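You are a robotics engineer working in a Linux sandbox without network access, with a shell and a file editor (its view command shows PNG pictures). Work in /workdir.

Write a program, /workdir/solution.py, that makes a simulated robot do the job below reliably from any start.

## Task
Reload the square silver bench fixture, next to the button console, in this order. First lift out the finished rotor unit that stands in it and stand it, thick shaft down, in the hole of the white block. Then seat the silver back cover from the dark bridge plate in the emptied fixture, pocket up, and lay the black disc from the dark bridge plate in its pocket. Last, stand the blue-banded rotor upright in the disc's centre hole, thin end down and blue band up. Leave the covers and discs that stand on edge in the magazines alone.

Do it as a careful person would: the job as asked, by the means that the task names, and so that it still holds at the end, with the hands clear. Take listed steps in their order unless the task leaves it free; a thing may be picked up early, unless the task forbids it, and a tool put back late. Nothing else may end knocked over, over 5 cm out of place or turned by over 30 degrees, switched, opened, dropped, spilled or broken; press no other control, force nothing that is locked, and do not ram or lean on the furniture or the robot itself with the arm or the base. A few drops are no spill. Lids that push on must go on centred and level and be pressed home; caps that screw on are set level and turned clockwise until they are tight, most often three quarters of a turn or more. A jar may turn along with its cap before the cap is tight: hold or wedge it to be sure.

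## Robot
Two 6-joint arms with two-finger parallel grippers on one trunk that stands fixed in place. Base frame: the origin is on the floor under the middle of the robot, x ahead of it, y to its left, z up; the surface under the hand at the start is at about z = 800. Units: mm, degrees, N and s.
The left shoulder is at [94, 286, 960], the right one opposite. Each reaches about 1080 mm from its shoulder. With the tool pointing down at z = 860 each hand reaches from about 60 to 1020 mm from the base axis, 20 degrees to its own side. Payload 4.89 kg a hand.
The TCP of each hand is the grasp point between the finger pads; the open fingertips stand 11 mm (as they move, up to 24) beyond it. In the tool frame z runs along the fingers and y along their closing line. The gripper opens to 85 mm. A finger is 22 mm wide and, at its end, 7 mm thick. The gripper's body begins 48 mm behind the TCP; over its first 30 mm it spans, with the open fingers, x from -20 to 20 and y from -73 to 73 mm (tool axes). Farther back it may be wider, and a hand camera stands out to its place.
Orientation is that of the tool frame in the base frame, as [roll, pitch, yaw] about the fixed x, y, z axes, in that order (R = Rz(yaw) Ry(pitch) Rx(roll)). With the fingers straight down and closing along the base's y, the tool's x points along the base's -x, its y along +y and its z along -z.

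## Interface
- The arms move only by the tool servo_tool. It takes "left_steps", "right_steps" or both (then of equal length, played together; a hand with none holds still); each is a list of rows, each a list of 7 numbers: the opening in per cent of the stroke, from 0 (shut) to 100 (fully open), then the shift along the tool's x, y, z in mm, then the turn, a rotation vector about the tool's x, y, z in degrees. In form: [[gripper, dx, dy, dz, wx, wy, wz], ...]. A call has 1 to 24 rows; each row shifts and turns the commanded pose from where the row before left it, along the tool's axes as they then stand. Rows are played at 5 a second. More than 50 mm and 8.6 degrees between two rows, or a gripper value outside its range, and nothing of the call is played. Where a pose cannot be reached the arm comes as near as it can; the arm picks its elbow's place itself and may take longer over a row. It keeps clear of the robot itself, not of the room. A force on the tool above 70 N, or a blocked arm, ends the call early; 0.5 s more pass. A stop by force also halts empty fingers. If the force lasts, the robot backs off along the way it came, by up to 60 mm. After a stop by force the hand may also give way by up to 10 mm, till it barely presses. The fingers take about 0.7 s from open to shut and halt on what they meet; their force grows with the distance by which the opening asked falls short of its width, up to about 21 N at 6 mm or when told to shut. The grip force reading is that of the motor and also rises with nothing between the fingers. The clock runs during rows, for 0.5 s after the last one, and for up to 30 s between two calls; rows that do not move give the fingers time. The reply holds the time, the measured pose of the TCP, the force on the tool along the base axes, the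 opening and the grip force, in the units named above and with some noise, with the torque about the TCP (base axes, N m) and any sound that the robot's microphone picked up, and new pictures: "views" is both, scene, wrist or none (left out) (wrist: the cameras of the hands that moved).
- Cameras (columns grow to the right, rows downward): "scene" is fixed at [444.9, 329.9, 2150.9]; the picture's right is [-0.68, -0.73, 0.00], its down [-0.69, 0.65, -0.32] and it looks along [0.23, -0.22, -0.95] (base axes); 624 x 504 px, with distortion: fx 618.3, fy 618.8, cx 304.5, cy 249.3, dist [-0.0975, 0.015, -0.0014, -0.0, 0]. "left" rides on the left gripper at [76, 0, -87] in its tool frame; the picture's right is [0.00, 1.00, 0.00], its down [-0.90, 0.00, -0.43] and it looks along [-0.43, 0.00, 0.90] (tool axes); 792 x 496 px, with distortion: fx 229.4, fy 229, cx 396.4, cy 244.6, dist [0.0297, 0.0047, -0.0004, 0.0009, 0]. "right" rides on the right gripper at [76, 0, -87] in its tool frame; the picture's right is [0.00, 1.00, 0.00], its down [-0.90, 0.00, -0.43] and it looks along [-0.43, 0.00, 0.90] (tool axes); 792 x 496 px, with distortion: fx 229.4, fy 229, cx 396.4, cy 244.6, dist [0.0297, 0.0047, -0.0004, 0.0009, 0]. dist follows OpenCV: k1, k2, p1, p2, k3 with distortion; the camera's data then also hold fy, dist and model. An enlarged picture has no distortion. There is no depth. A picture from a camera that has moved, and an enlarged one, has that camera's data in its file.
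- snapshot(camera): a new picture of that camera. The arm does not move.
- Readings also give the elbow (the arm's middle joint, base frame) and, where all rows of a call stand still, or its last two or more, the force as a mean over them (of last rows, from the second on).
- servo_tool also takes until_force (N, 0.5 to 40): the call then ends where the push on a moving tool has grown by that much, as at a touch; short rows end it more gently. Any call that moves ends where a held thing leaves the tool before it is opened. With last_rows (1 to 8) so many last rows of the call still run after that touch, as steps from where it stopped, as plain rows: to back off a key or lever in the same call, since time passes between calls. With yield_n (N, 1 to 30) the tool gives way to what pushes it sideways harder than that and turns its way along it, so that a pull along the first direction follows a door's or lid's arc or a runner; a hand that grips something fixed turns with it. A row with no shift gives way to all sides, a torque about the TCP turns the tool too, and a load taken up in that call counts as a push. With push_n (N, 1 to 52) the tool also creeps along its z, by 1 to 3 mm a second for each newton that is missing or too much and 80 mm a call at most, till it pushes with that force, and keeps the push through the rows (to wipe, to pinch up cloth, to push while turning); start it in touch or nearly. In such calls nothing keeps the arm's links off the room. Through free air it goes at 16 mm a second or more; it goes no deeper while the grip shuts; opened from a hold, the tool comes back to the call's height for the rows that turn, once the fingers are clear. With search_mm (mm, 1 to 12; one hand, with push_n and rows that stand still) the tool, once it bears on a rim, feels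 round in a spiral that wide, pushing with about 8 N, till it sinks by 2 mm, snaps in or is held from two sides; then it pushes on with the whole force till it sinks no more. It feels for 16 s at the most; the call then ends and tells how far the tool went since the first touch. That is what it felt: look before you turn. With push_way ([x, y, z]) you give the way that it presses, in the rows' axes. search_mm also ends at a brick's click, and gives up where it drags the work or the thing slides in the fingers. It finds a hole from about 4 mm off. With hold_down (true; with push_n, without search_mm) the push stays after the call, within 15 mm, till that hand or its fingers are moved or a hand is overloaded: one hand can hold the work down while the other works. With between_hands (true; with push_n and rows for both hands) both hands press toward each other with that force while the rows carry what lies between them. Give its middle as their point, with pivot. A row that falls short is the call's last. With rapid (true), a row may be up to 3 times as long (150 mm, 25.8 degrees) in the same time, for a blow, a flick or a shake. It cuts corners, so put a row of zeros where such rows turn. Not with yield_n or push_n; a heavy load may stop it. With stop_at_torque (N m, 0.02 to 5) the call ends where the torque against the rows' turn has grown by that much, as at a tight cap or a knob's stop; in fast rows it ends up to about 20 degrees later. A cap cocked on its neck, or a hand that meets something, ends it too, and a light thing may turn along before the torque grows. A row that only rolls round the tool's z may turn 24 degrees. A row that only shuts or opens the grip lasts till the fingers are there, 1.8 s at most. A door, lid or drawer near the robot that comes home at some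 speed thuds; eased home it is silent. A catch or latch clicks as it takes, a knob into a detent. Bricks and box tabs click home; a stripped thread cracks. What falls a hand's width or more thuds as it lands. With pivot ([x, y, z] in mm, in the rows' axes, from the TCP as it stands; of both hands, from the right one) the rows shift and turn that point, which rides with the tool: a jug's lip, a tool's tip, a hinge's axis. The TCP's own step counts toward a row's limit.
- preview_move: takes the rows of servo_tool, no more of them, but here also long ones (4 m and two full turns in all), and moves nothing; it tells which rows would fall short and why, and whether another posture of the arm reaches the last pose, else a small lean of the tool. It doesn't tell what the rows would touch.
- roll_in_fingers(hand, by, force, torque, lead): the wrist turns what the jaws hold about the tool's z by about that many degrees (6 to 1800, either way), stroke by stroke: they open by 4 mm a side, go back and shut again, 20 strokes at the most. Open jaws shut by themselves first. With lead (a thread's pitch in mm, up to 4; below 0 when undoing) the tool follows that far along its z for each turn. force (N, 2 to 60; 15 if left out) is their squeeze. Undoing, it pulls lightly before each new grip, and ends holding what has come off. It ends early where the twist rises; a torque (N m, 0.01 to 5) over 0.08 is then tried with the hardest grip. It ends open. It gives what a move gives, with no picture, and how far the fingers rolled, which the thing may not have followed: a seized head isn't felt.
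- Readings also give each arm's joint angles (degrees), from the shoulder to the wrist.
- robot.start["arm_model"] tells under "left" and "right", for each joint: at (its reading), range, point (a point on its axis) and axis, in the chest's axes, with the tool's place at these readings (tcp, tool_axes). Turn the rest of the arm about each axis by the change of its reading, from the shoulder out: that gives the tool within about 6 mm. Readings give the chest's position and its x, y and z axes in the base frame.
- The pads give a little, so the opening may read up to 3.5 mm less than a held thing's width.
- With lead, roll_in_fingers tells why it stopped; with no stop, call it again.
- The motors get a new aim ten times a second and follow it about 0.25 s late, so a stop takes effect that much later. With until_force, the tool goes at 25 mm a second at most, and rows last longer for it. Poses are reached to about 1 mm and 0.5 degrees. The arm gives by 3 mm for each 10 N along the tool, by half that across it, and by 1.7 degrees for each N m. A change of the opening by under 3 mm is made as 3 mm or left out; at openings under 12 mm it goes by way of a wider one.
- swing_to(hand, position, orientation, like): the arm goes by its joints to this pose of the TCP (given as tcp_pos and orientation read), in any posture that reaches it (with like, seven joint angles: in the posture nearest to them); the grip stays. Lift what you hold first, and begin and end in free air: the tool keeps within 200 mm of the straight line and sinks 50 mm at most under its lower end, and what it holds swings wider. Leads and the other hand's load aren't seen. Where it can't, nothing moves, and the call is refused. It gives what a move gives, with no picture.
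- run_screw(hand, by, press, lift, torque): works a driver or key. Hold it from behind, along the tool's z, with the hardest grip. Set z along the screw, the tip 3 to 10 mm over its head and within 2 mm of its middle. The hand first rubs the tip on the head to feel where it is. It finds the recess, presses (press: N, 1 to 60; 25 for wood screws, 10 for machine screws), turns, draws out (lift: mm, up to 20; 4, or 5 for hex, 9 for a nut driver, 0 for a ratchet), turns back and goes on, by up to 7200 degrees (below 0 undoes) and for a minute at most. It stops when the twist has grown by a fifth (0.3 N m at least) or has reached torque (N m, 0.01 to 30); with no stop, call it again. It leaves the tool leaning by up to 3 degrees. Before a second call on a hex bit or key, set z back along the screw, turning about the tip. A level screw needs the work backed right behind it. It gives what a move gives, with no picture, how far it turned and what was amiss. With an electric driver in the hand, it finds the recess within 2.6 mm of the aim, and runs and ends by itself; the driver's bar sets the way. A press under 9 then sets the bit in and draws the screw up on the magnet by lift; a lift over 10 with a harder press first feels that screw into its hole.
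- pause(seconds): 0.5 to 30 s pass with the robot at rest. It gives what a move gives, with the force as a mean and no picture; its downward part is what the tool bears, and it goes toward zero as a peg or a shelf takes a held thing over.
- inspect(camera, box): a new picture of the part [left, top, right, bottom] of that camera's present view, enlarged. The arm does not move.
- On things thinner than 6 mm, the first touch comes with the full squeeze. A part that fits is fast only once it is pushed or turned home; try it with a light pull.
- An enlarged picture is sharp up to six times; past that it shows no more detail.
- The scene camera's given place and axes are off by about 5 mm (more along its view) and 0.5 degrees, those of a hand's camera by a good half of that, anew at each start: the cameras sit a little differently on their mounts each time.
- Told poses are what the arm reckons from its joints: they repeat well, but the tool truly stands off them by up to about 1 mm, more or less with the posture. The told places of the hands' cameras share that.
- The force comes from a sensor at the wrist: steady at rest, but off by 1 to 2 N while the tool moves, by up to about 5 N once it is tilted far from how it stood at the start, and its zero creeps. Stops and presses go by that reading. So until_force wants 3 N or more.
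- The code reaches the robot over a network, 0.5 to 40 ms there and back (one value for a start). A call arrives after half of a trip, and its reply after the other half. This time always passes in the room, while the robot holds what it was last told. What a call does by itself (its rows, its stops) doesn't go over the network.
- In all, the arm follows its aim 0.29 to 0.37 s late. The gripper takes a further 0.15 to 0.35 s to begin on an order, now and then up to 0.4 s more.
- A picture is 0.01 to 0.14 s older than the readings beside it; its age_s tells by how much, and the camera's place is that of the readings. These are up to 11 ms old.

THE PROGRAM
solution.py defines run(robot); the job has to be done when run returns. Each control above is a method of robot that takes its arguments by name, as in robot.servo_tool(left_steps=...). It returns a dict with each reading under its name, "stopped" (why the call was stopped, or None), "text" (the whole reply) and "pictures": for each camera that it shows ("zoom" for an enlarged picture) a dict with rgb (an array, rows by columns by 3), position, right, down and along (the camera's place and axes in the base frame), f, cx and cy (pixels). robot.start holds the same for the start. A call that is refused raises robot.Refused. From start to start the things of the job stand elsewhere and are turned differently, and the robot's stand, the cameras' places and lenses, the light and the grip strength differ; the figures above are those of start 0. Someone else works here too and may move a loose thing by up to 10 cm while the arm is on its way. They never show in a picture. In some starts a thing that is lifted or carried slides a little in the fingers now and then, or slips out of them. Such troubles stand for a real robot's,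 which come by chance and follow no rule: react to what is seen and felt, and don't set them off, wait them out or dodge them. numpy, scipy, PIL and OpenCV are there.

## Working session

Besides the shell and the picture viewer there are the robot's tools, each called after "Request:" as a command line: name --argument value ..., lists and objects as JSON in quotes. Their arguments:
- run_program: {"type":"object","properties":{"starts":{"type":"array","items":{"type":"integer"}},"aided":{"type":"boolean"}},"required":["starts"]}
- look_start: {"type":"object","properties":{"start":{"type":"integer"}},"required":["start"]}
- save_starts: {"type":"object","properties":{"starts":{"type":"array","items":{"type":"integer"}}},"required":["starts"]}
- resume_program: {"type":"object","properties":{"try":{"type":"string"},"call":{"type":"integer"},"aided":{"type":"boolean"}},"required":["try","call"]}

Start 0 reads:
t: 0.0
left_tcp_pos: [668.0, 437.9, 1074.0]
left_orientation: [180.0, 0.0, -180.0]
left_wrist_force: [0.0, 0.0, 0.0]
left_torque: [0.0, 0.0, 0.0]
left_finger_gap: 85.2
left_finger_force: 0.0
left_joint angles: [-14.4, 14.3, 0.0, 83.9, 98.2, 90.0, -14.4]
left_elbow: [163.9, 439.1, 1372.2]
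right_tcp_pos: [537.3, -160.3, 1072.9]
right_orientation: [-180.0, 0.0, -180.0]
right_wrist_force: [0.0, 0.0, 0.0]
right_torque: [0.0, 0.0, 0.0]
right_finger_gap: 85.2
right_finger_force: 0.1
right_joint angles: [14.3, 5.5, 0.0, 94.5, 100.0, 90.0, 14.3]
right_elbow: [97.9, -403.0, 1383.1]
chest position: [-0.2, 0.2, 960.1]
chest axes: [[1.0, -0.0002, 0.0], [0.0002, 1.0, 0.0], [0.0, 0.0, 1.0]]
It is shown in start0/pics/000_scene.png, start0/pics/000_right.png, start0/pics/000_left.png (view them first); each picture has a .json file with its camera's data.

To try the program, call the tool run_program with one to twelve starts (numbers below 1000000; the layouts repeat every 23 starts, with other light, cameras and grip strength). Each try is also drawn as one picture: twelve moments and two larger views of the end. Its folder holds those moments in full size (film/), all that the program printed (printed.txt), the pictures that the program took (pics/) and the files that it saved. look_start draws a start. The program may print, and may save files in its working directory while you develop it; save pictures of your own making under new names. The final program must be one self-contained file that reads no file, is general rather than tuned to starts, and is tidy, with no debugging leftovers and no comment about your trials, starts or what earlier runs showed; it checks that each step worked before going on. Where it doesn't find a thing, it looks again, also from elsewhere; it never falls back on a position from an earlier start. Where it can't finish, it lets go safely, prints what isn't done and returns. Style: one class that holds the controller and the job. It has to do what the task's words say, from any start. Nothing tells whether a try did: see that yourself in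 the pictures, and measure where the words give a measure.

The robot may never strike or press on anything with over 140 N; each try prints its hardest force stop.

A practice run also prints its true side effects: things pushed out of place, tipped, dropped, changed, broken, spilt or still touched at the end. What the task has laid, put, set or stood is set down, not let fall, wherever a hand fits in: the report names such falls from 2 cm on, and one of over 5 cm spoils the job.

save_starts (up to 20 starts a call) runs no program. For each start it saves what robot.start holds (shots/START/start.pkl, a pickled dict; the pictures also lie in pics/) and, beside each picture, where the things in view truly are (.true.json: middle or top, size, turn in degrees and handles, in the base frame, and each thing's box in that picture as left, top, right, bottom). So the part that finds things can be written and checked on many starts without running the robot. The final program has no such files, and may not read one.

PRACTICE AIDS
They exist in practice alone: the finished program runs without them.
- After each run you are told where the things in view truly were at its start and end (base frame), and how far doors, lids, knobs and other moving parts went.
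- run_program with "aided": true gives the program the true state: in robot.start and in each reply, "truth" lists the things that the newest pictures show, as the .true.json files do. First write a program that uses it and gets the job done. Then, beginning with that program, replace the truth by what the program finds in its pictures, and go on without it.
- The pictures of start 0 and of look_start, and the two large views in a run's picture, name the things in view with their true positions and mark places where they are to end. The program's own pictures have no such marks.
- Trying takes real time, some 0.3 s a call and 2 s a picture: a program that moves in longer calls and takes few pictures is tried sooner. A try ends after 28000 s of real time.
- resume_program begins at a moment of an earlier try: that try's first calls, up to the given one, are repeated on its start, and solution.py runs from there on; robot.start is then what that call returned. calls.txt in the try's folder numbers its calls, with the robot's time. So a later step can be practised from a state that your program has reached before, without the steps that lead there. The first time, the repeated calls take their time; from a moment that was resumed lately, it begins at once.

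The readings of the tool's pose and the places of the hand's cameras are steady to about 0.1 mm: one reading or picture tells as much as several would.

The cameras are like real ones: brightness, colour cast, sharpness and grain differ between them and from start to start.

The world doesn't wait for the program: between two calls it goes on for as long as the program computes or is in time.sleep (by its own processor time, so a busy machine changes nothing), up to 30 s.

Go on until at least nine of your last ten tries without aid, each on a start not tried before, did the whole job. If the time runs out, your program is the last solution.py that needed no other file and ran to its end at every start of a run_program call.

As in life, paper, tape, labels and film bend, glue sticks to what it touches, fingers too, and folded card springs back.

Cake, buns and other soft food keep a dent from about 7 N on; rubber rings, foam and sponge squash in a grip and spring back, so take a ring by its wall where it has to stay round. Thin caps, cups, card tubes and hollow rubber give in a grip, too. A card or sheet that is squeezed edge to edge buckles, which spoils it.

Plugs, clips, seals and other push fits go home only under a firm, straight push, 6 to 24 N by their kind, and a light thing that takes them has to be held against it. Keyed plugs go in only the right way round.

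```bash
cd /workdir; ls -laR . | head -50; cat start0/pics/*.json; nproc; free -g; python3 -V; pip list 2>/dev/null
```

```text
.:
total 16
drwxr-xr-x  4 agent agent 4096 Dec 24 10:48 .
drwxr-xr-x 22 root  root  4096 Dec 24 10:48 ..
drwxr-xr-x  2 agent agent 4096 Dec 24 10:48 pics
drwxr-xr-x  3 agent agent 4096 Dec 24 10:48 start0

./pics:
total 8
drwxr-xr-x 2 agent agent 4096 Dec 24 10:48 .
drwxr-xr-x 4 agent agent 4096 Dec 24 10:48 ..

./start0:
total 12
drwxr-xr-x 3 agent agent 4096 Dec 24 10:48 .
drwxr-xr-x 4 agent agent 4096 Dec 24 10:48 ..
drwxr-xr-x 2 agent agent 4096 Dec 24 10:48 pics

./start0/pics:
total 1548
drwxr-xr-x 2 agent agent   4096 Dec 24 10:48 .
drwxr-xr-x 3 agent agent   4096 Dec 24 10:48 ..
-rw-r--r-- 1 agent agent    273 Jan  1  1970 000_left.json
-rw-r--r-- 1 agent agent 477143 Jan  1  1970 000_left.png
-rw-r--r-- 1 agent agent    274 Jan  1  1970 000_right.json
-rw-r--r-- 1 agent agent 551244 Jan  1  1970 000_right.png
-rw-r--r-- 1 agent agent    272 Jan  1  1970 000_scene.json
-rw-r--r-- 1 agent agent 531474 Jan  1  1970 000_scene.png
{"position": [590.8, 438.2, 1161.0], "right": [-0.0001, 1.0, -0.0004], "down": [0.9021, 0.0003, 0.4315], "along": [0.4315, -0.0003, -0.9021], "f": 229.4, "cx": 396.4, "cy": 244.6, "fy": 229.0, "dist": [0.0297, 0.0047, -0.0004, 0.0009, 0], "model": "radial", "age_s": 0.044}{"position": [460.6, -160.1, 1159.2], "right": [0.0002, 1.0, -0.0001], "down": [0.9021, -0.0001, 0.4314], "along": [0.4314, -0.0002, -0.9021], "f": 229.4, "cx": 396.4, "cy": 244.6, "fy": 229.0, "dist": [0.0297, 0.0047, -0.0004, 0.0009, 0], "model": "radial", "age_s": 0.049}{"position": [444.9, 329.9, 2150.9], "right": [-0.6822, -0.7312, 0.0], "down": [-0.6929, 0.6464, -0.3194], "along": [0.2335, -0.2179, -0.9476], "f": 618.3, "cx": 304.5, "cy": 249.3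, "fy": 618.8, "dist": [-0.0975, 0.015, -0.0014, -0.0, 0], "model": "radial", "age_s": 0.07}2
               total        used        free      shared  buff/cache   available
Mem:               3           0           3           0           0           3
Swap:              0           0           0
Python 3.13.15
```

View /workdir/start0/pics/000_scene.png

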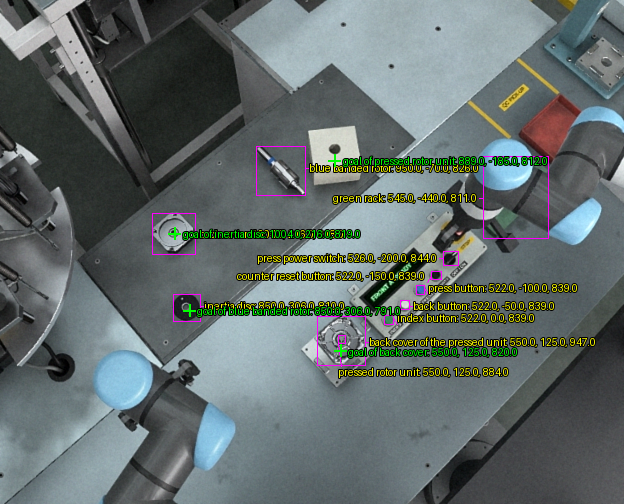

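View /workdir/start0/pics/000_right.png

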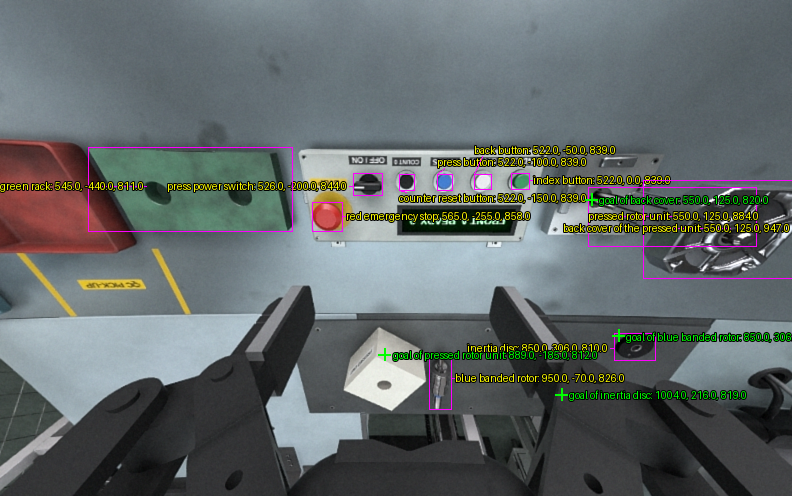

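View /workdir/start0/pics/000_left.png

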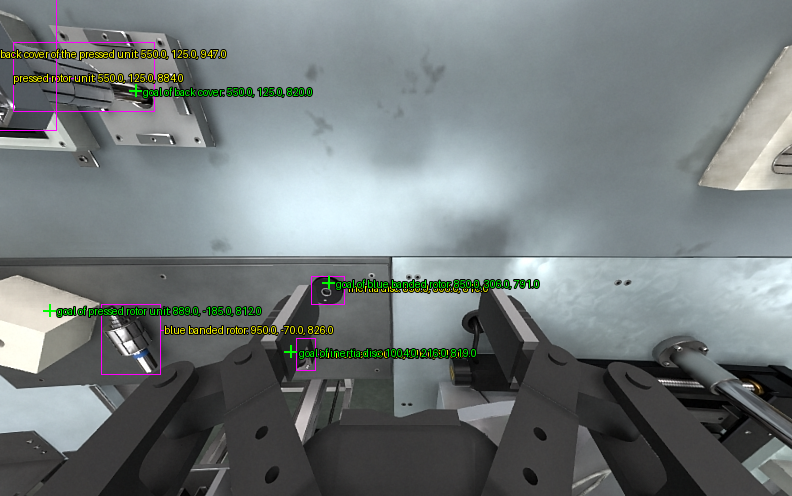

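Request:
save_starts --starts '[0,1,2,3,4,5,6,7,8,9,10,11]'

```text
shots/0: start.pkl, pics/000_scene.true.json, pics/000_right.true.json, pics/000_left.true.json
shots/1: start.pkl, pics/000_scene.true.json, pics/000_right.true.json, pics/000_left.true.json
shots/2: start.pkl, pics/000_scene.true.json, pics/000_right.true.json, pics/000_left.true.json
shots/3: start.pkl, pics/000_scene.true.json, pics/000_right.true.json, pics/000_left.true.json
shots/4: start.pkl, pics/000_scene.true.json, pics/000_right.true.json, pics/000_left.true.json
shots/5: start.pkl, pics/000_scene.true.json, pics/000_right.true.json, pics/000_left.true.json
shots/6: start.pkl, pics/000_scene.true.json, pics/000_right.true.json, pics/000_left.true.json
shots/7: start.pkl, pics/000_scene.true.json, pics/000_right.true.json, pics/000_left.true.json
shots/8: start.pkl, pics/000_scene.true.json, pics/000_right.true.json, pics/000_left.true.json
shots/9: start.pkl, pics/000_scene.true.json, pics/000_right.true.json, pics/000_left.true.json
shots/10: start.pkl, pics/000_scene.true.json, pics/000_right.true.json, pics/000_left.true.json
shots/11: start.pkl, pics/000_scene.true.json, pics/000_right.true.json, pics/000_left.true.json
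```

```bash
cd /workdir; ls shots/0 shots/0/pics; cat shots/0/pics/000_scene.true.json; echo; python3 -c "
import pickle
d=pickle.load(open('shots/0/start.pkl','rb'))
for k,v in d.items():
    if k=='pictures':
        for c,p in v.items(): print(c,{a:(b if a!='rgb' else b.shape) for a,b in p.items()})
    else: print(k,repr(v))
"; python3 -c "
import numpy,scipy,cv2,PIL; print(numpy.__version__,scipy.__version__,cv2.__version__,PIL.__version__)
import matplotlib"
```

```text
shots/0:
pics
start.pkl

shots/0/pics:
000_left.json
000_left.png
000_left.true.json
000_right.json
000_right.png
000_right.true.json
000_scene.json
000_scene.png
000_scene.true.json
{"time_s": 0.0, "things": [{"name": "pressed rotor unit", "centre": [550.0, 125.0, 884.0], "size": [59.0, 59.0, 160.0], "yaw": -90.0, "tilt": 0, "foot_top_z": [804.0, 964.0], "box": [338, 335, 345, 343]}, {"name": "unit stand well", "top": [889.0, -185.0, 812.0], "size": [27.0, 27.0], "yaw": -36.0}, {"name": "back cover", "centre": [1004.0, 216.0, 818.0], "size": [80.0, 80.0, 24.0], "yaw": -179.0, "tilt": 0, "foot_top_z": [806.0, 830.0], "box": [152, 213, 195, 254]}, {"name": "bench fixture nest", "top": [550.0, 125.0, 820.0], "size": [84.0, 84.0], "yaw": -90.0}, {"name": "inertia disc", "centre": [850.0, 306.0, 810.0], "size": [59.0, 59.0, 9.0], "yaw": -64.0, "tilt": 0, "foot_top_z": [806.0, 815.0], "box": [173, 294, 200, 321]}, {"name": "back cover pocket", "top": [1004.0, 216.0, 819.0], "size": [63.0, 63.0], "yaw": 169.0}, {"name": "blue banded rotor", "centre": [950.0, -70.0, 826.0], "size": [40.0, 40.0, 160.0], "yaw": -90.0, "tilt": 90, "foot_top_z": [803.0, 849.0], "box": [256, 146, 305, 195]}, {"name": "inertia disc bore", "top": [850.0, 306.0, 791.0], "size": [14.0, 14.0], "yaw": -76.0}, {"name": "press power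 switch", "centre": [526.0, -200.0, 844.0], "handles": [[526.0, -200.0, 849.0]], "moves": "turns", "axis": [0.0, 0.0, -1.0], "pivot": [526.0, -200.0, 832.0], "now": 90.0, "shut_open": [0.0, 90.0], "box": [443, 251, 458, 265]}, {"name": "counter reset button", "centre": [522.0, -150.0, 839.0], "handles": [[522.0, -150.0, 843.0]], "moves": "slides", "axis": [0.0, 0.0, -1.0], "now": -0.0, "shut_open": [0.0, 4.0], "box": [431, 271, 441, 279]}, {"name": "red emergency stop", "centre": [565.0, -255.0, 858.0], "handles": [[565.0, -255.0, 858.0]], "moves": "slides", "axis": [0.0, 0.0, -1.0], "now": 0.0, "shut_open": [0.0, 8.0]}, {"name": "press button", "centre": [522.0, -100.0, 839.0], "handles": [[522.0, -100.0, 843.0]], "moves": "slides", "axis": [0.0, 0.0, -1.0], "now": -0.0, "shut_open": [0.0, 4.0], "box": [416, 285, 424, 294]}, {"name": "back button", "centre": [522.0, -50.0, 839.0], "handles": [[522.0, -50.0, 843.0]], "moves": "slides", "axis": [0.0, 0.0, -1.0], "now": -0.0, "shut_open": [0.0, 4.0], "box": [400, 300, 409, 309]}, {"name": "index button", "centre": [522.0, 0.0, 839.0], "handles": [[522.0, 0.0, 843.0]], "moves": "slides", "axis": [0.0, 0.0, -1.0], "now": -0.0, "shut_open": [0.0, 4.0], "box": [384, 315, 393, 324]}, {"name": "back cover of the pressed unit", "centre": [550.0, 125.0, 947.0], "moves": "turns", "axis": [0.0, 0.0, 1.0], "pivot": [550.0, 125.0, 956.0], "now": 0.0, "shut_open": [0.0, 360.0], "box": [317, 316, 365, 365]}, {"name": "green rack", "centre": [545.0, -440.0, 811.0], "size": [220.0, 110.0, 22.0], "yaw": -90.0, "tilt": 0, "foot_top_z": [800.0, 822.0], "box": [483, 156, 548, 238]}]}
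stopped None
text 't: 0.0\nleft_tcp_pos: [668.0, 437.9, 1074.0]\nleft_orientation: [180.0, 0.0, -180.0]\nleft_wrist_force: [0.0, 0.0, 0.0]\nleft_torque: [0.0, 0.0, 0.0]\nleft_finger_gap: 85.2\nleft_finger_force: 0.0\nleft_joint angles: [-14.4, 14.3, 0.0, 83.9, 98.2, 90.0, -14.4]\nleft_elbow: [163.9, 439.1, 1372.2]\nright_tcp_pos: [537.3, -160.3, 1072.9]\nright_orientation: [-180.0, 0.0, -180.0]\nright_wrist_force: [0.0, 0.0, 0.0]\nright_torque: [0.0, 0.0, 0.0]\nright_finger_gap: 85.2\nright_finger_force: 0.1\nright_joint angles: [14.3, 5.5, 0.0, 94.5, 100.0, 90.0, 14.3]\nright_elbow: [97.9, -403.0, 1383.1]\nchest position: [-0.2, 0.2, 960.1]\nchest axes: [[1.0, -0.0002, 0.0], [0.0002, 1.0, 0.0], [0.0, 0.0, 1.0]]'
t 0.0
left_tcp_pos [668.0, 437.9, 1074.0]
left_orientation [180.0, 0.0, -180.0]
left_wrist_force [0.0, 0.0, 0.0]
left_torque [0.0, 0.0, 0.0]
left_finger_gap 85.2
left_finger_force 0.0
left_joint angles [-14.4, 14.3, 0.0, 83.9, 98.2, 90.0, -14.4]
left_elbow [163.9, 439.1, 1372.2]
right_tcp_pos [537.3, -160.3, 1072.9]
right_orientation [-180.0, 0.0, -180.0]
right_wrist_force [0.0, 0.0, 0.0]
right_torque [0.0, 0.0, 0.0]
right_finger_gap 85.2
right_finger_force 0.1
right_joint angles [14.3, 5.5, 0.0, 94.5, 100.0, 90.0, 14.3]
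right_elbow [97.9, -403.0, 1383.1]
chest position [-0.2, 0.2, 960.1]
chest axes [[1.0, -0.0002, 0.0], [0.0002, 1.0, 0.0], [0.0, 0.0, 1.0]]
scene {'position': array([ 444.9,  329.9, 2150.9]), 'right': array([-0.6822, -0.7312,  0.    ]), 'down': array([-0.6929,  0.6464, -0.3194]), 'along': array([ 0.2335, -0.2179, -0.9476]), 'f': 618.3, 'cx': 304.5, 'cy': 249.3, 'fy': 618.8, 'dist': array([-0.0975,  0.015 , -0.0014, -0.    ,  0.    ]), 'model': 'radial', 'age_s': 0.07, 'rgb': (504, 624, 3)}
right {'position': array([ 460.6, -160.1, 1159.2]), 'right': array([ 2.e-04,  1.e+00, -1.e-04]), 'down': array([ 9.021e-01, -1.000e-04,  4.314e-01]), 'along': array([ 4.314e-01, -2.000e-04, -9.021e-01]), 'f': 229.4, 'cx': 396.4, 'cy': 244.6, 'fy': 229.0, 'dist': array([ 0.0297,  0.0047, -0.0004,  0.0009,  0.    ]), 'model': 'radial', 'age_s': 0.049, 'rgb': (496, 792, 3)}
left {'position': array([ 590.8,  438.2, 1161. ]), 'right': array([-1.e-04,  1.e+00, -4.e-04]), 'down': array([9.021e-01, 3.000e-04, 4.315e-01]), 'along': array([ 4.315e-01, -3.000e-04, -9.021e-01]), 'f': 229.4, 'cx': 396.4, 'cy': 244.6, 'fy': 229.0, 'dist': array([ 0.0297,  0.0047, -0.0004,  0.0009,  0.    ]), 'model': 'radial', 'age_s': 0.044, 'rgb': (496, 792, 3)}
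arm_model {'left': {'at': [-14.42, 14.31, 0.0, 83.87, 98.18, 90.0, -14.42], 'range': [[-170.0, 170.0], [-95.0, 112.0], [0.0, 0.0], [2.0, 164.0], [-66.0, 273.0], [-170.0, 170.0], [-175.0, 175.0]], 'point': [[60.0, 420.0, 0.0], [94.4, 286.3, 0.0], [94.4, 286.3, 0.0], [163.5, 439.4, 411.8], [539.3, 536.0, 356.1], [570.9, 413.0, 356.1], [667.8, 437.9, 256.1]], 'axis': [[0.0, 0.0, -1.0], [-0.249, 0.9685, 0.0], [0.0, 0.0, 0.0], [-0.249, 0.9685, 0.0], [0.249, -0.9685, 0.0], [0.9685, 0.249, 0.0001], [-0.0001, 0.0, 1.0]], 'slides': [False, False, False, False, False, False, False], 'tcp': [667.8, 437.9, 114.0], 'tool_axes': [[-1.0, 0.0, -0.0001], [0.0, 1.0, 0.0], [0.0001, 0.0, -1.0]]}, 'right': {'at': [14.29, 5.48, 0.0, 94.52, 100.03, 89.98, 14.32], 'range': [[-170.0, 170.0], [-95.0, 112.0], [0.0, 0.0], [2.0, 164.0], [-66.0, 273.0], [-170.0, 170.0], [-175.0, 175.0]], 'point': [[60.0, -420.0, 0.0], [25.9, -286.3, 0.0], [25.9, -286.3, 0.0], [97.6, -403.2, 423.1], [471.7, -307.9, 354.9], [440.4, -184.8, 354.9], [537.3, -160.1, 255.0]], 'axis': [[0.0, 0.0, 1.0], [-0.2468, 0.9691, 0.0], [0.0, 0.0, 0.0], [-0.2468, 0.9691, 0.0], [0.2468, -0.9691, 0.0], [-0.9691, -0.2468, -0.0004], [0.0004, 0.0004, -1.0]], 'slides': [False, False, False, False, False, False, False], 'tcp': [537.4, -160.1, 112.9], 'tool_axes': [[-1.0, 0.0005, -0.0004], [0.0005, 1.0, 0.0004], [0.0004, 0.0004, -1.0]]}}
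2.3.5 1.16.1 4.12.0 12.3.0Traceback (most recent call last):
  File "<string>", line 3, in <module>
    import matplotlib
ModuleNotFoundError: No module named 'matplotlib'
```

Request:
save_starts --starts '[12,13,14,15,16,17,18,19,20,21,22]'

```text
shots/12: start.pkl, pics/000_scene.true.json, pics/000_right.true.json, pics/000_left.true.json
shots/13: start.pkl, pics/000_scene.true.json, pics/000_right.true.json, pics/000_left.true.json
shots/14: start.pkl, pics/000_scene.true.json, pics/000_right.true.json, pics/000_left.true.json
shots/15: start.pkl, pics/000_scene.true.json, pics/000_right.true.json, pics/000_left.true.json
shots/16: start.pkl, pics/000_scene.true.json, pics/000_right.true.json, pics/000_left.true.json
shots/17: start.pkl, pics/000_scene.true.json, pics/000_right.true.json, pics/000_left.true.json
shots/18: start.pkl, pics/000_scene.true.json, pics/000_right.true.json, pics/000_left.true.json
shots/19: start.pkl, pics/000_scene.true.json, pics/000_right.true.json, pics/000_left.true.json
shots/20: start.pkl, pics/000_scene.true.json, pics/000_right.true.json, pics/000_left.true.json
shots/21: start.pkl, pics/000_scene.true.json, pics/000_right.true.json, pics/000_left.true.json
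shots/22: start.pkl, pics/000_scene.true.json, pics/000_right.true.json, pics/000_left.true.json
```

```bash
cd /workdir; cat > tab.py <<'E'
import json,pickle,glob
names=['pressed rotor unit','unit stand well','back cover','bench fixture nest','inertia disc','blue banded rotor','green rack','index button','press power switch']
for s in range(23):
    T={}
    for c in ['scene','left','right']:
        for t in json.load(open(f'shots/{s}/pics/000_{c}.true.json'))['things']: T[t['name']]=t
    d=pickle.load(open(f'shots/{s}/start.pkl','rb'))
    print(s,d['left_tcp_pos'],d['right_tcp_pos'],d['pictures']['scene']['position'],d['pictures']['scene']['along'],d['pictures']['scene']['f'],d['pictures']['left']['f'], d['chest position'])
    print('   ',' | '.join(f"{n[:9]} {T[n].get('centre',T[n].get('top'))} {T[n].get('yaw')}" for n in names if n in T))
    ex=set(T)-set(names)-{'back cover pocket','inertia disc bore','counter reset button','red emergency stop','press button','back button','back cover of the pressed unit'}
    if ex: print('   extra',ex)
    print('   sizes',[T[n]['size'] for n in names[:6] if n in T])
E
python3 tab.py
python3 -c "
import pickle,cv2,numpy as np
ims=[pickle.load(open(f'shots/{s}/start.pkl','rb'))['pictures']['scene']['rgb'] for s in range(23)]
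ims.append(ims[0]*0)
for k in range(4):
    g=np.vstack([np.hstack(ims[k*6+r*3:k*6+r*3+3]) for r in range(2)])
    cv2.imwrite(f'pics/scenes{k}.png',g[...,::-1])
"
```

```text
0 [668.0, 437.9, 1074.0] [537.3, -160.3, 1072.9] [ 444.9  329.9 2150.9] [ 0.2335 -0.2179 -0.9476] 618.3 229.4 [-0.2, 0.2, 960.1]
    pressed r [550.0, 125.0, 884.0] -90.0 | unit stan [889.0, -185.0, 812.0] -36.0 | back cove [1004.0, 216.0, 818.0] -179.0 | bench fix [550.0, 125.0, 820.0] -90.0 | inertia d [850.0, 306.0, 810.0] -64.0 | blue band [950.0, -70.0, 826.0] -90.0 | green rac [545.0, -440.0, 811.0] -90.0 | index but [522.0, 0.0, 839.0] None | press pow [526.0, -200.0, 844.0] None
   sizes [[59.0, 59.0, 160.0], [27.0, 27.0], [80.0, 80.0, 24.0], [84.0, 84.0], [59.0, 59.0, 9.0], [40.0, 40.0, 160.0]]
1 [644.8, 232.5, 1079.5] [532.9, -176.9, 1133.3] [ 945.3 -206.5 1874.5] [-0.1571  0.2676 -0.9506] 348.9 229.4 [-0.2, -0.2, 960.0]
    pressed r [550.0, 25.0, 884.0] -90.0 | unit stan [1037.0, -329.0, 812.0] -63.0 | back cove [1033.0, 95.0, 818.0] -38.0 | bench fix [550.0, 25.0, 820.0] -90.0 | inertia d [1010.0, 257.0, 810.0] 34.0 | blue band [950.0, -170.0, 826.0] -90.0 | index but [522.0, -100.0, 839.0] None | press pow [526.0, -300.0, 844.0] None
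   sizes [[59.0, 59.0, 160.0], [27.0, 27.0], [80.0, 80.0, 24.0], [84.0, 84.0], [59.0, 59.0, 9.0], [40.0, 40.0, 160.0]]
2 [632.6, 379.6, 1061.5] [542.7, -140.8, 1135.5] [ 566.3   53.  1878.2] [ 0.1384 -0.0711 -0.9878] 370.4 229.4 [-0.1, 0.2, 960.1]
    pressed r [550.0, 175.0, 884.0] -90.0 | unit stan [978.0, -204.0, 812.0] -158.0 | back cove [944.0, 176.0, 818.0] -112.0 | bench fix [550.0, 175.0, 820.0] -90.0 | inertia d [858.0, 345.0, 810.0] -119.0 | blue band [950.0, -20.0, 826.0] -90.0 | green rac [545.0, -390.0, 811.0] -90.0 | index but [522.0, 50.0, 839.0] None | press pow [526.0, -150.0, 844.0] None
   sizes [[59.0, 59.0, 160.0], [27.0, 27.0], [80.0, 80.0, 24.0], [84.0, 84.0], [59.0, 59.0, 9.0], [40.0, 40.0, 160.0]]
3 [644.6, 349.6, 1099.7] [540.8, -148.1, 1074.5] [ 754.9  -53.3 1825.7] [-0.0116  0.1197 -0.9927] 410.2 229.4 [0.0, 0.2, 959.9]
    pressed r [550.0, 125.0, 884.0] -90.0 | unit stan [920.0, -220.0, 812.0] -90.0 | back cove [1000.0, 70.0, 818.0] -78.0 | bench fix [550.0, 125.0, 820.0] -90.0 | inertia d [900.0, 230.0, 810.0] -90.0 | blue band [950.0, -70.0, 826.0] -90.0 | green rac [545.0, -440.0, 811.0] -90.0 | index but [522.0, 0.0, 839.0] None | press pow [526.0, -200.0, 844.0] None
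   sizes [[59.0, 59.0, 160.0], [27.0, 27.0], [80.0, 80.0, 24.0], [84.0, 84.0], [59.0, 59.0, 9.0], [40.0, 40.0, 160.0]]
4 [492.5, 266.6, 1136.4] [610.2, -128.3, 1071.7] [ 933.7  -41.  1847.2] [-0.1537  0.1293 -0.9796] 361.6 229.4 [-0.1, -0.1, 959.9]
    pressed r [550.0, 225.0, 884.0] -90.0 | unit stan [1048.0, -171.0, 812.0] 177.0 | back cove [1022.0, 249.0, 818.0] 50.0 | bench fix [550.0, 225.0, 820.0] -90.0 | inertia d [854.0, 99.0, 810.0] 172.0 | blue band [950.0, 30.0, 826.0] -90.0 | green rac [545.0, -340.0, 811.0] -90.0 | index but [522.0, 100.0, 839.0] None | press pow [526.0, -100.0, 844.0] None
   sizes [[59.0, 59.0, 160.0], [27.0, 27.0], [80.0, 80.0, 24.0], [84.0, 84.0], [59.0, 59.0, 9.0], [40.0, 40.0, 160.0]]
5 [565.7, 459.0, 1095.3] [542.0, -143.1, 1121.7] [1006.4 -233.9 2203.6] [-0.1071  0.277  -0.9549] 538.8 229.4 [-0.1, -0.1, 960.1]
    pressed r [650.0, 225.0, 884.0] -90.0 | unit stan [1094.0, -232.0, 812.0] 88.0 | back cove [1094.0, 416.0, 818.0] -57.0 | bench fix [650.0, 225.0, 820.0] -90.0 | inertia d [941.0, 285.0, 810.0] -82.0 | blue band [1050.0, 30.0, 826.0] -90.0 | green rac [645.0, -340.0, 811.0] -90.0 | index but [622.0, 100.0, 839.0] None | press pow [626.0, -100.0, 844.0] None
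   sizes [[59.0, 59.0, 160.0], [27.0, 27.0], [80.0, 80.0, 24.0], [84.0, 84.0], [59.0, 59.0, 9.0], [40.0, 40.0, 160.0]]
6 [598.1, 267.7, 1080.5] [555.6, -213.3, 1060.3] [ 710.5 -131.4 1922.5] [-0.0182  0.1453 -0.9892] 454.1 229.4 [0.0, -0.1, 959.8]
    pressed r [550.0, 25.0, 884.0] -90.0 | back cove [946.0, 52.0, 818.0] -93.0 | bench fix [550.0, 25.0, 820.0] -90.0 | inertia d [965.0, 269.0, 810.0] -171.0 | blue band [950.0, -170.0, 826.0] -90.0 | green rac [545.0, -540.0, 811.0] -90.0 | index but [522.0, -100.0, 839.0] None | press pow [526.0, -300.0, 844.0] None
   sizes [[59.0, 59.0, 160.0], [80.0, 80.0, 24.0], [84.0, 84.0], [59.0, 59.0, 9.0], [40.0, 40.0, 160.0]]
7 [591.5, 328.6, 1035.1] [516.8, -216.9, 1100.6] [ 705.1  108.  1865.8] [-0.0321 -0.1714 -0.9847] 467.4 229.4 [0.0, -0.0, 960.1]
    pressed r [550.0, 75.0, 884.0] -90.0 | unit stan [962.0, -270.0, 812.0] 60.0 | back cove [1033.0, 180.0, 818.0] 3.0 | bench fix [550.0, 75.0, 820.0] -90.0 | inertia d [923.0, 222.0, 810.0] -147.0 | blue band [950.0, -120.0, 826.0] -90.0 | green rac [545.0, -490.0, 811.0] -90.0 | index but [522.0, -50.0, 839.0] None | press pow [526.0, -250.0, 844.0] None
   sizes [[59.0, 59.0, 160.0], [27.0, 27.0], [80.0, 80.0, 24.0], [84.0, 84.0], [59.0, 59.0, 9.0], [40.0, 40.0, 160.0]]
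8 [489.2, 271.7, 1129.1] [544.6, -133.5, 1089.0] [ 970.7  103.  2200.9] [-0.1613 -0.1085 -0.9809] 531.1 229.4 [-0.1, 0.1, 960.0]
    pressed r [550.0, 125.0, 884.0] -90.0 | back cove [1055.0, 240.0, 818.0] -53.0 | bench fix [550.0, 125.0, 820.0] -90.0 | inertia d [893.0, 85.0, 810.0] -25.0 | blue band [950.0, -70.0, 826.0] -90.0 | green rac [545.0, -440.0, 811.0] -90.0 | index but [522.0, 0.0, 839.0] None | press pow [526.0, -200.0, 844.0] None
   sizes [[59.0, 59.0, 160.0], [80.0, 80.0, 24.0], [84.0, 84.0], [59.0, 59.0, 9.0], [40.0, 40.0, 160.0]]
9 [625.0, 248.1, 1127.7] [658.8, -270.4, 1086.6] [ 985.6 -357.8 2091.6] [-0.1859  0.2867 -0.9398] 618.3 229.4 [-0.2, 0.1, 959.8]
    pressed r [600.0, 75.0, 884.0] -90.0 | unit stan [927.0, -294.0, 812.0] 111.0 | back cove [1020.0, 56.0, 818.0] -108.0 | bench fix [600.0, 75.0, 820.0] -90.0 | inertia d [873.0, 243.0, 810.0] 108.0 | blue band [1000.0, -120.0, 826.0] -90.0 | green rac [595.0, -490.0, 811.0] -90.0 | index but [572.0, -50.0, 839.0] None | press pow [576.0, -250.0, 844.0] None
   sizes [[59.0, 59.0, 160.0], [27.0, 27.0], [80.0, 80.0, 24.0], [84.0, 84.0], [59.0, 59.0, 9.0], [40.0, 40.0, 160.0]]
10 [513.6, 329.5, 1042.4] [631.7, -164.3, 1034.2] [ 783.3 -199.3 1821.6] [-0.0823  0.1964 -0.9771] 487.4 229.4 [0.0, 0.1, 959.9]
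    pressed r [550.0, 125.0, 884.0] -90.0 | unit stan [954.0, -241.0, 812.0] 98.0 | back cove [845.0, 105.0, 818.0] 20.0 | bench fix [550.0, 125.0, 820.0] -90.0 | inertia d [858.0, 285.0, 810.0] 42.0 | blue band [950.0, -70.0, 826.0] -90.0 | green rac [545.0, -440.0, 811.0] -90.0 | index but [522.0, 0.0, 839.0] None | press pow [526.0, -200.0, 844.0] None
   sizes [[59.0, 59.0, 160.0], [27.0, 27.0], [80.0, 80.0, 24.0], [84.0, 84.0], [59.0, 59.0, 9.0], [40.0, 40.0, 160.0]]
11 [645.8, 286.2, 1113.5] [545.5, -129.4, 1061.2] [ 891.9 -227.4 1828.1] [-0.131   0.2415 -0.9615] 473.6 229.4 [0.0, -0.1, 960.0]
    pressed r [600.0, 125.0, 884.0] -90.0 | unit stan [1048.0, -221.0, 812.0] -71.0 | back cove [980.0, 82.0, 818.0] 131.0 | bench fix [600.0, 125.0, 820.0] -90.0 | inertia d [881.0, 242.0, 810.0] 133.0 | blue band [1000.0, -70.0, 826.0] -90.0 | green rac [595.0, -440.0, 811.0] -90.0 | index but [572.0, 0.0, 839.0] None | press pow [576.0, -200.0, 844.0] None
   sizes [[59.0, 59.0, 160.0], [27.0, 27.0], [80.0, 80.0, 24.0], [84.0, 84.0], [59.0, 59.0, 9.0], [40.0, 40.0, 160.0]]
12 [602.8, 450.9, 1038.8] [602.7, -194.2, 1045.7] [ 654.9  124.5 1896.2] [ 0.2307 -0.0232 -0.9727] 308.1 229.4 [0.0, 0.1, 960.1]
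    pressed r [600.0, 125.0, 884.0] -90.0 | unit stan [1038.0, -203.0, 812.0] 125.0 | back cove [1072.0, 287.0, 818.0] 99.0 | bench fix [600.0, 125.0, 820.0] -90.0 | inertia d [1036.0, 384.0, 810.0] -177.0 | blue band [1000.0, -70.0, 826.0] -90.0 | green rac [595.0, -440.0, 811.0] -90.0 | index but [572.0, 0.0, 839.0] None | press pow [576.0, -200.0, 844.0] None
   sizes [[59.0, 59.0, 160.0], [27.0, 27.0], [80.0, 80.0, 24.0], [84.0, 84.0], [59.0, 59.0, 9.0], [40.0, 40.0, 160.0]]
13 [580.6, 223.0, 1056.5] [512.3, -227.8, 1114.1] [ 757.  -189.8 1871.5] [ 0.0338  0.118  -0.9924] 378.0 229.4 [0.2, 0.0, 960.1]
    pressed r [550.0, 25.0, 884.0] -90.0 | back cove [1050.0, 128.0, 818.0] -82.0 | bench fix [550.0, 25.0, 820.0] -90.0 | inertia d [1050.0, 261.0, 810.0] 161.0 | blue band [950.0, -170.0, 826.0] -90.0 | green rac [545.0, -540.0, 811.0] -90.0 | index but [522.0, -100.0, 839.0] None | press pow [526.0, -300.0, 844.0] None
   sizes [[59.0, 59.0, 160.0], [80.0, 80.0, 24.0], [84.0, 84.0], [59.0, 59.0, 9.0], [40.0, 40.0, 160.0]]
14 [635.2, 403.9, 1069.2] [613.5, -142.5, 1047.5] [ 577.5  105.  1870.5] [ 0.2111 -0.0562 -0.9758] 328.1 229.4 [0.1, 0.1, 960.1]
    pressed r [550.0, 125.0, 884.0] -90.0 | unit stan [920.0, -303.0, 812.0] 51.0 | back cove [1031.0, 122.0, 818.0] 114.0 | bench fix [550.0, 125.0, 820.0] -90.0 | inertia d [931.0, 324.0, 810.0] 157.0 | blue band [950.0, -70.0, 826.0] -90.0 | green rac [545.0, -440.0, 811.0] -90.0 | index but [522.0, 0.0, 839.0] None | press pow [526.0, -200.0, 844.0] None
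   sizes [[59.0, 59.0, 160.0], [27.0, 27.0], [80.0, 80.0, 24.0], [84.0, 84.0], [59.0, 59.0, 9.0], [40.0, 40.0, 160.0]]
15 [619.0, 395.7, 1135.5] [543.3, -137.4, 1100.0] [ 910.6 -297.2 2103.1] [-0.1793  0.2751 -0.9446] 618.3 229.4 [-0.2, -0.1, 960.1]
    pressed r [550.0, 125.0, 884.0] -90.0 | unit stan [865.0, -201.0, 812.0] -44.0 | back cove [866.0, 260.0, 818.0] 122.0 | bench fix [550.0, 125.0, 820.0] -90.0 | inertia d [885.0, 43.0, 810.0] 85.0 | blue band [950.0, -70.0, 826.0] -90.0 | index but [522.0, 0.0, 839.0] None | press pow [526.0, -200.0, 844.0] None
   extra {'white unit stand'}
   sizes [[59.0, 59.0, 160.0], [27.0, 27.0], [80.0, 80.0, 24.0], [84.0, 84.0], [59.0, 59.0, 9.0], [40.0, 40.0, 160.0]]
16 [674.1, 337.3, 1036.6] [541.7, -144.7, 1093.5] [ 686.7  -52.4 1879.1] [ 0.0377  0.1553 -0.9871] 415.7 229.4 [0.0, 0.1, 960.0]
    pressed r [550.0, 125.0, 884.0] -90.0 | unit stan [987.0, -277.0, 812.0] 76.0 | back cove [1057.0, 225.0, 818.0] 4.0 | bench fix [550.0, 125.0, 820.0] -90.0 | inertia d [853.0, 32.0, 810.0] 84.0 | blue band [950.0, -70.0, 826.0] -90.0 | green rac [545.0, -440.0, 811.0] -90.0 | index but [522.0, 0.0, 839.0] None | press pow [526.0, -200.0, 844.0] None
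   sizes [[59.0, 59.0, 160.0], [27.0, 27.0], [80.0, 80.0, 24.0], [84.0, 84.0], [59.0, 59.0, 9.0], [40.0, 40.0, 160.0]]
17 [638.5, 255.4, 1095.5] [532.4, -174.0, 1106.7] [1034.9 -148.8 1870.1] [-0.2355  0.1703 -0.9568] 399.8 229.4 [0.0, -0.0, 960.0]
    pressed r [600.0, 125.0, 884.0] -90.0 | unit stan [1061.0, -309.0, 812.0] -62.0 | back cove [898.0, 55.0, 818.0] -6.0 | bench fix [600.0, 125.0, 820.0] -90.0 | inertia d [905.0, 319.0, 810.0] 97.0 | blue band [1000.0, -70.0, 826.0] -90.0 | green rac [595.0, -440.0, 811.0] -90.0 | index but [572.0, 0.0, 839.0] None | press pow [576.0, -200.0, 844.0] None
   sizes [[59.0, 59.0, 160.0], [27.0, 27.0], [80.0, 80.0, 24.0], [84.0, 84.0], [59.0, 59.0, 9.0], [40.0, 40.0, 160.0]]
18 [471.0, 304.0, 1123.8] [573.5, -188.9, 1058.5] [ 573.6   32.1 1918.4] [ 0.1271 -0.0065 -0.9919] 401.4 229.4 [0.1, -0.1, 960.3]
    pressed r [550.0, 125.0, 884.0] -90.0 | back cove [1040.0, 254.0, 818.0] -45.0 | bench fix [550.0, 125.0, 820.0] -90.0 | inertia d [912.0, 323.0, 810.0] -27.0 | blue band [950.0, -70.0, 826.0] -90.0 | green rac [545.0, -440.0, 811.0] -90.0 | index but [522.0, 0.0, 839.0] None | press pow [526.0, -200.0, 844.0] None
   sizes [[59.0, 59.0, 160.0], [80.0, 80.0, 24.0], [84.0, 84.0], [59.0, 59.0, 9.0], [40.0, 40.0, 160.0]]
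19 [589.5, 297.8, 1108.3] [545.9, -127.9, 1046.8] [ 764.   311.3 1844. ] [-0.0756 -0.2937 -0.9529] 466.6 229.4 [0.2, 0.0, 959.8]
    pressed r [550.0, 125.0, 884.0] -90.0 | back cove [1046.0, 187.0, 818.0] -120.0 | bench fix [550.0, 125.0, 820.0] -90.0 | inertia d [945.0, 166.0, 810.0] 5.0 | blue band [950.0, -70.0, 826.0] -90.0 | green rac [545.0, -440.0, 811.0] -90.0 | index but [522.0, 0.0, 839.0] None | press pow [526.0, -200.0, 844.0] None
   sizes [[59.0, 59.0, 160.0], [80.0, 80.0, 24.0], [84.0, 84.0], [59.0, 59.0, 9.0], [40.0, 40.0, 160.0]]
20 [659.8, 416.3, 1095.4] [550.7, -103.6, 1075.9] [1005.6 -187.  1874.6] [-0.199   0.2112 -0.957 ] 415.1 229.4 [-0.0, 0.1, 960.0]
    pressed r [550.0, 125.0, 884.0] -90.0 | unit stan [1040.0, -295.0, 812.0] -12.0 | back cove [953.0, 194.0, 818.0] 47.0 | bench fix [550.0, 125.0, 820.0] -90.0 | inertia d [926.0, 312.0, 810.0] -18.0 | blue band [950.0, -70.0, 826.0] -90.0 | green rac [545.0, -440.0, 811.0] -90.0 | index but [522.0, 0.0, 839.0] None | press pow [526.0, -200.0, 844.0] None
   sizes [[59.0, 59.0, 160.0], [27.0, 27.0], [80.0, 80.0, 24.0], [84.0, 84.0], [59.0, 59.0, 9.0], [40.0, 40.0, 160.0]]
21 [618.3, 485.8, 1105.7] [534.9, -168.6, 1086.5] [ 558.5  167.6 1863.5] [ 0.0962 -0.0761 -0.9925] 379.3 229.4 [0.1, 0.2, 960.0]
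    pressed r [550.0, 225.0, 884.0] -90.0 | unit stan [944.0, -139.0, 812.0] -69.0 | back cove [979.0, 119.0, 818.0] -169.0 | bench fix [550.0, 225.0, 820.0] -90.0 | inertia d [955.0, 399.0, 810.0] 92.0 | blue band [950.0, 30.0, 826.0] -90.0 | green rac [545.0, -340.0, 811.0] -90.0 | index but [522.0, 100.0, 839.0] None | press pow [526.0, -100.0, 844.0] None
   sizes [[59.0, 59.0, 160.0], [27.0, 27.0], [80.0, 80.0, 24.0], [84.0, 84.0], [59.0, 59.0, 9.0], [40.0, 40.0, 160.0]]
22 [582.9, 371.0, 1077.4] [548.7, -111.7, 1131.0] [ 728.5  -47.6 1898.7] [ 0.0799  0.1521 -0.9851] 378.0 229.4 [-0.1, -0.1, 959.9]
    pressed r [550.0, 225.0, 884.0] -90.0 | unit stan [870.0, -219.0, 812.0] 154.0 | back cove [1041.0, 387.0, 818.0] 145.0 | bench fix [550.0, 225.0, 820.0] -90.0 | inertia d [914.0, 389.0, 810.0] -139.0 | blue band [950.0, 30.0, 826.0] -90.0 | green rac [545.0, -340.0, 811.0] -90.0 | index but [522.0, 100.0, 839.0] None | press pow [526.0, -100.0, 844.0] None
   sizes [[59.0, 59.0, 160.0], [27.0, 27.0], [80.0, 80.0, 24.0], [84.0, 84.0], [59.0, 59.0, 9.0], [40.0, 40.0, 160.0]]
```

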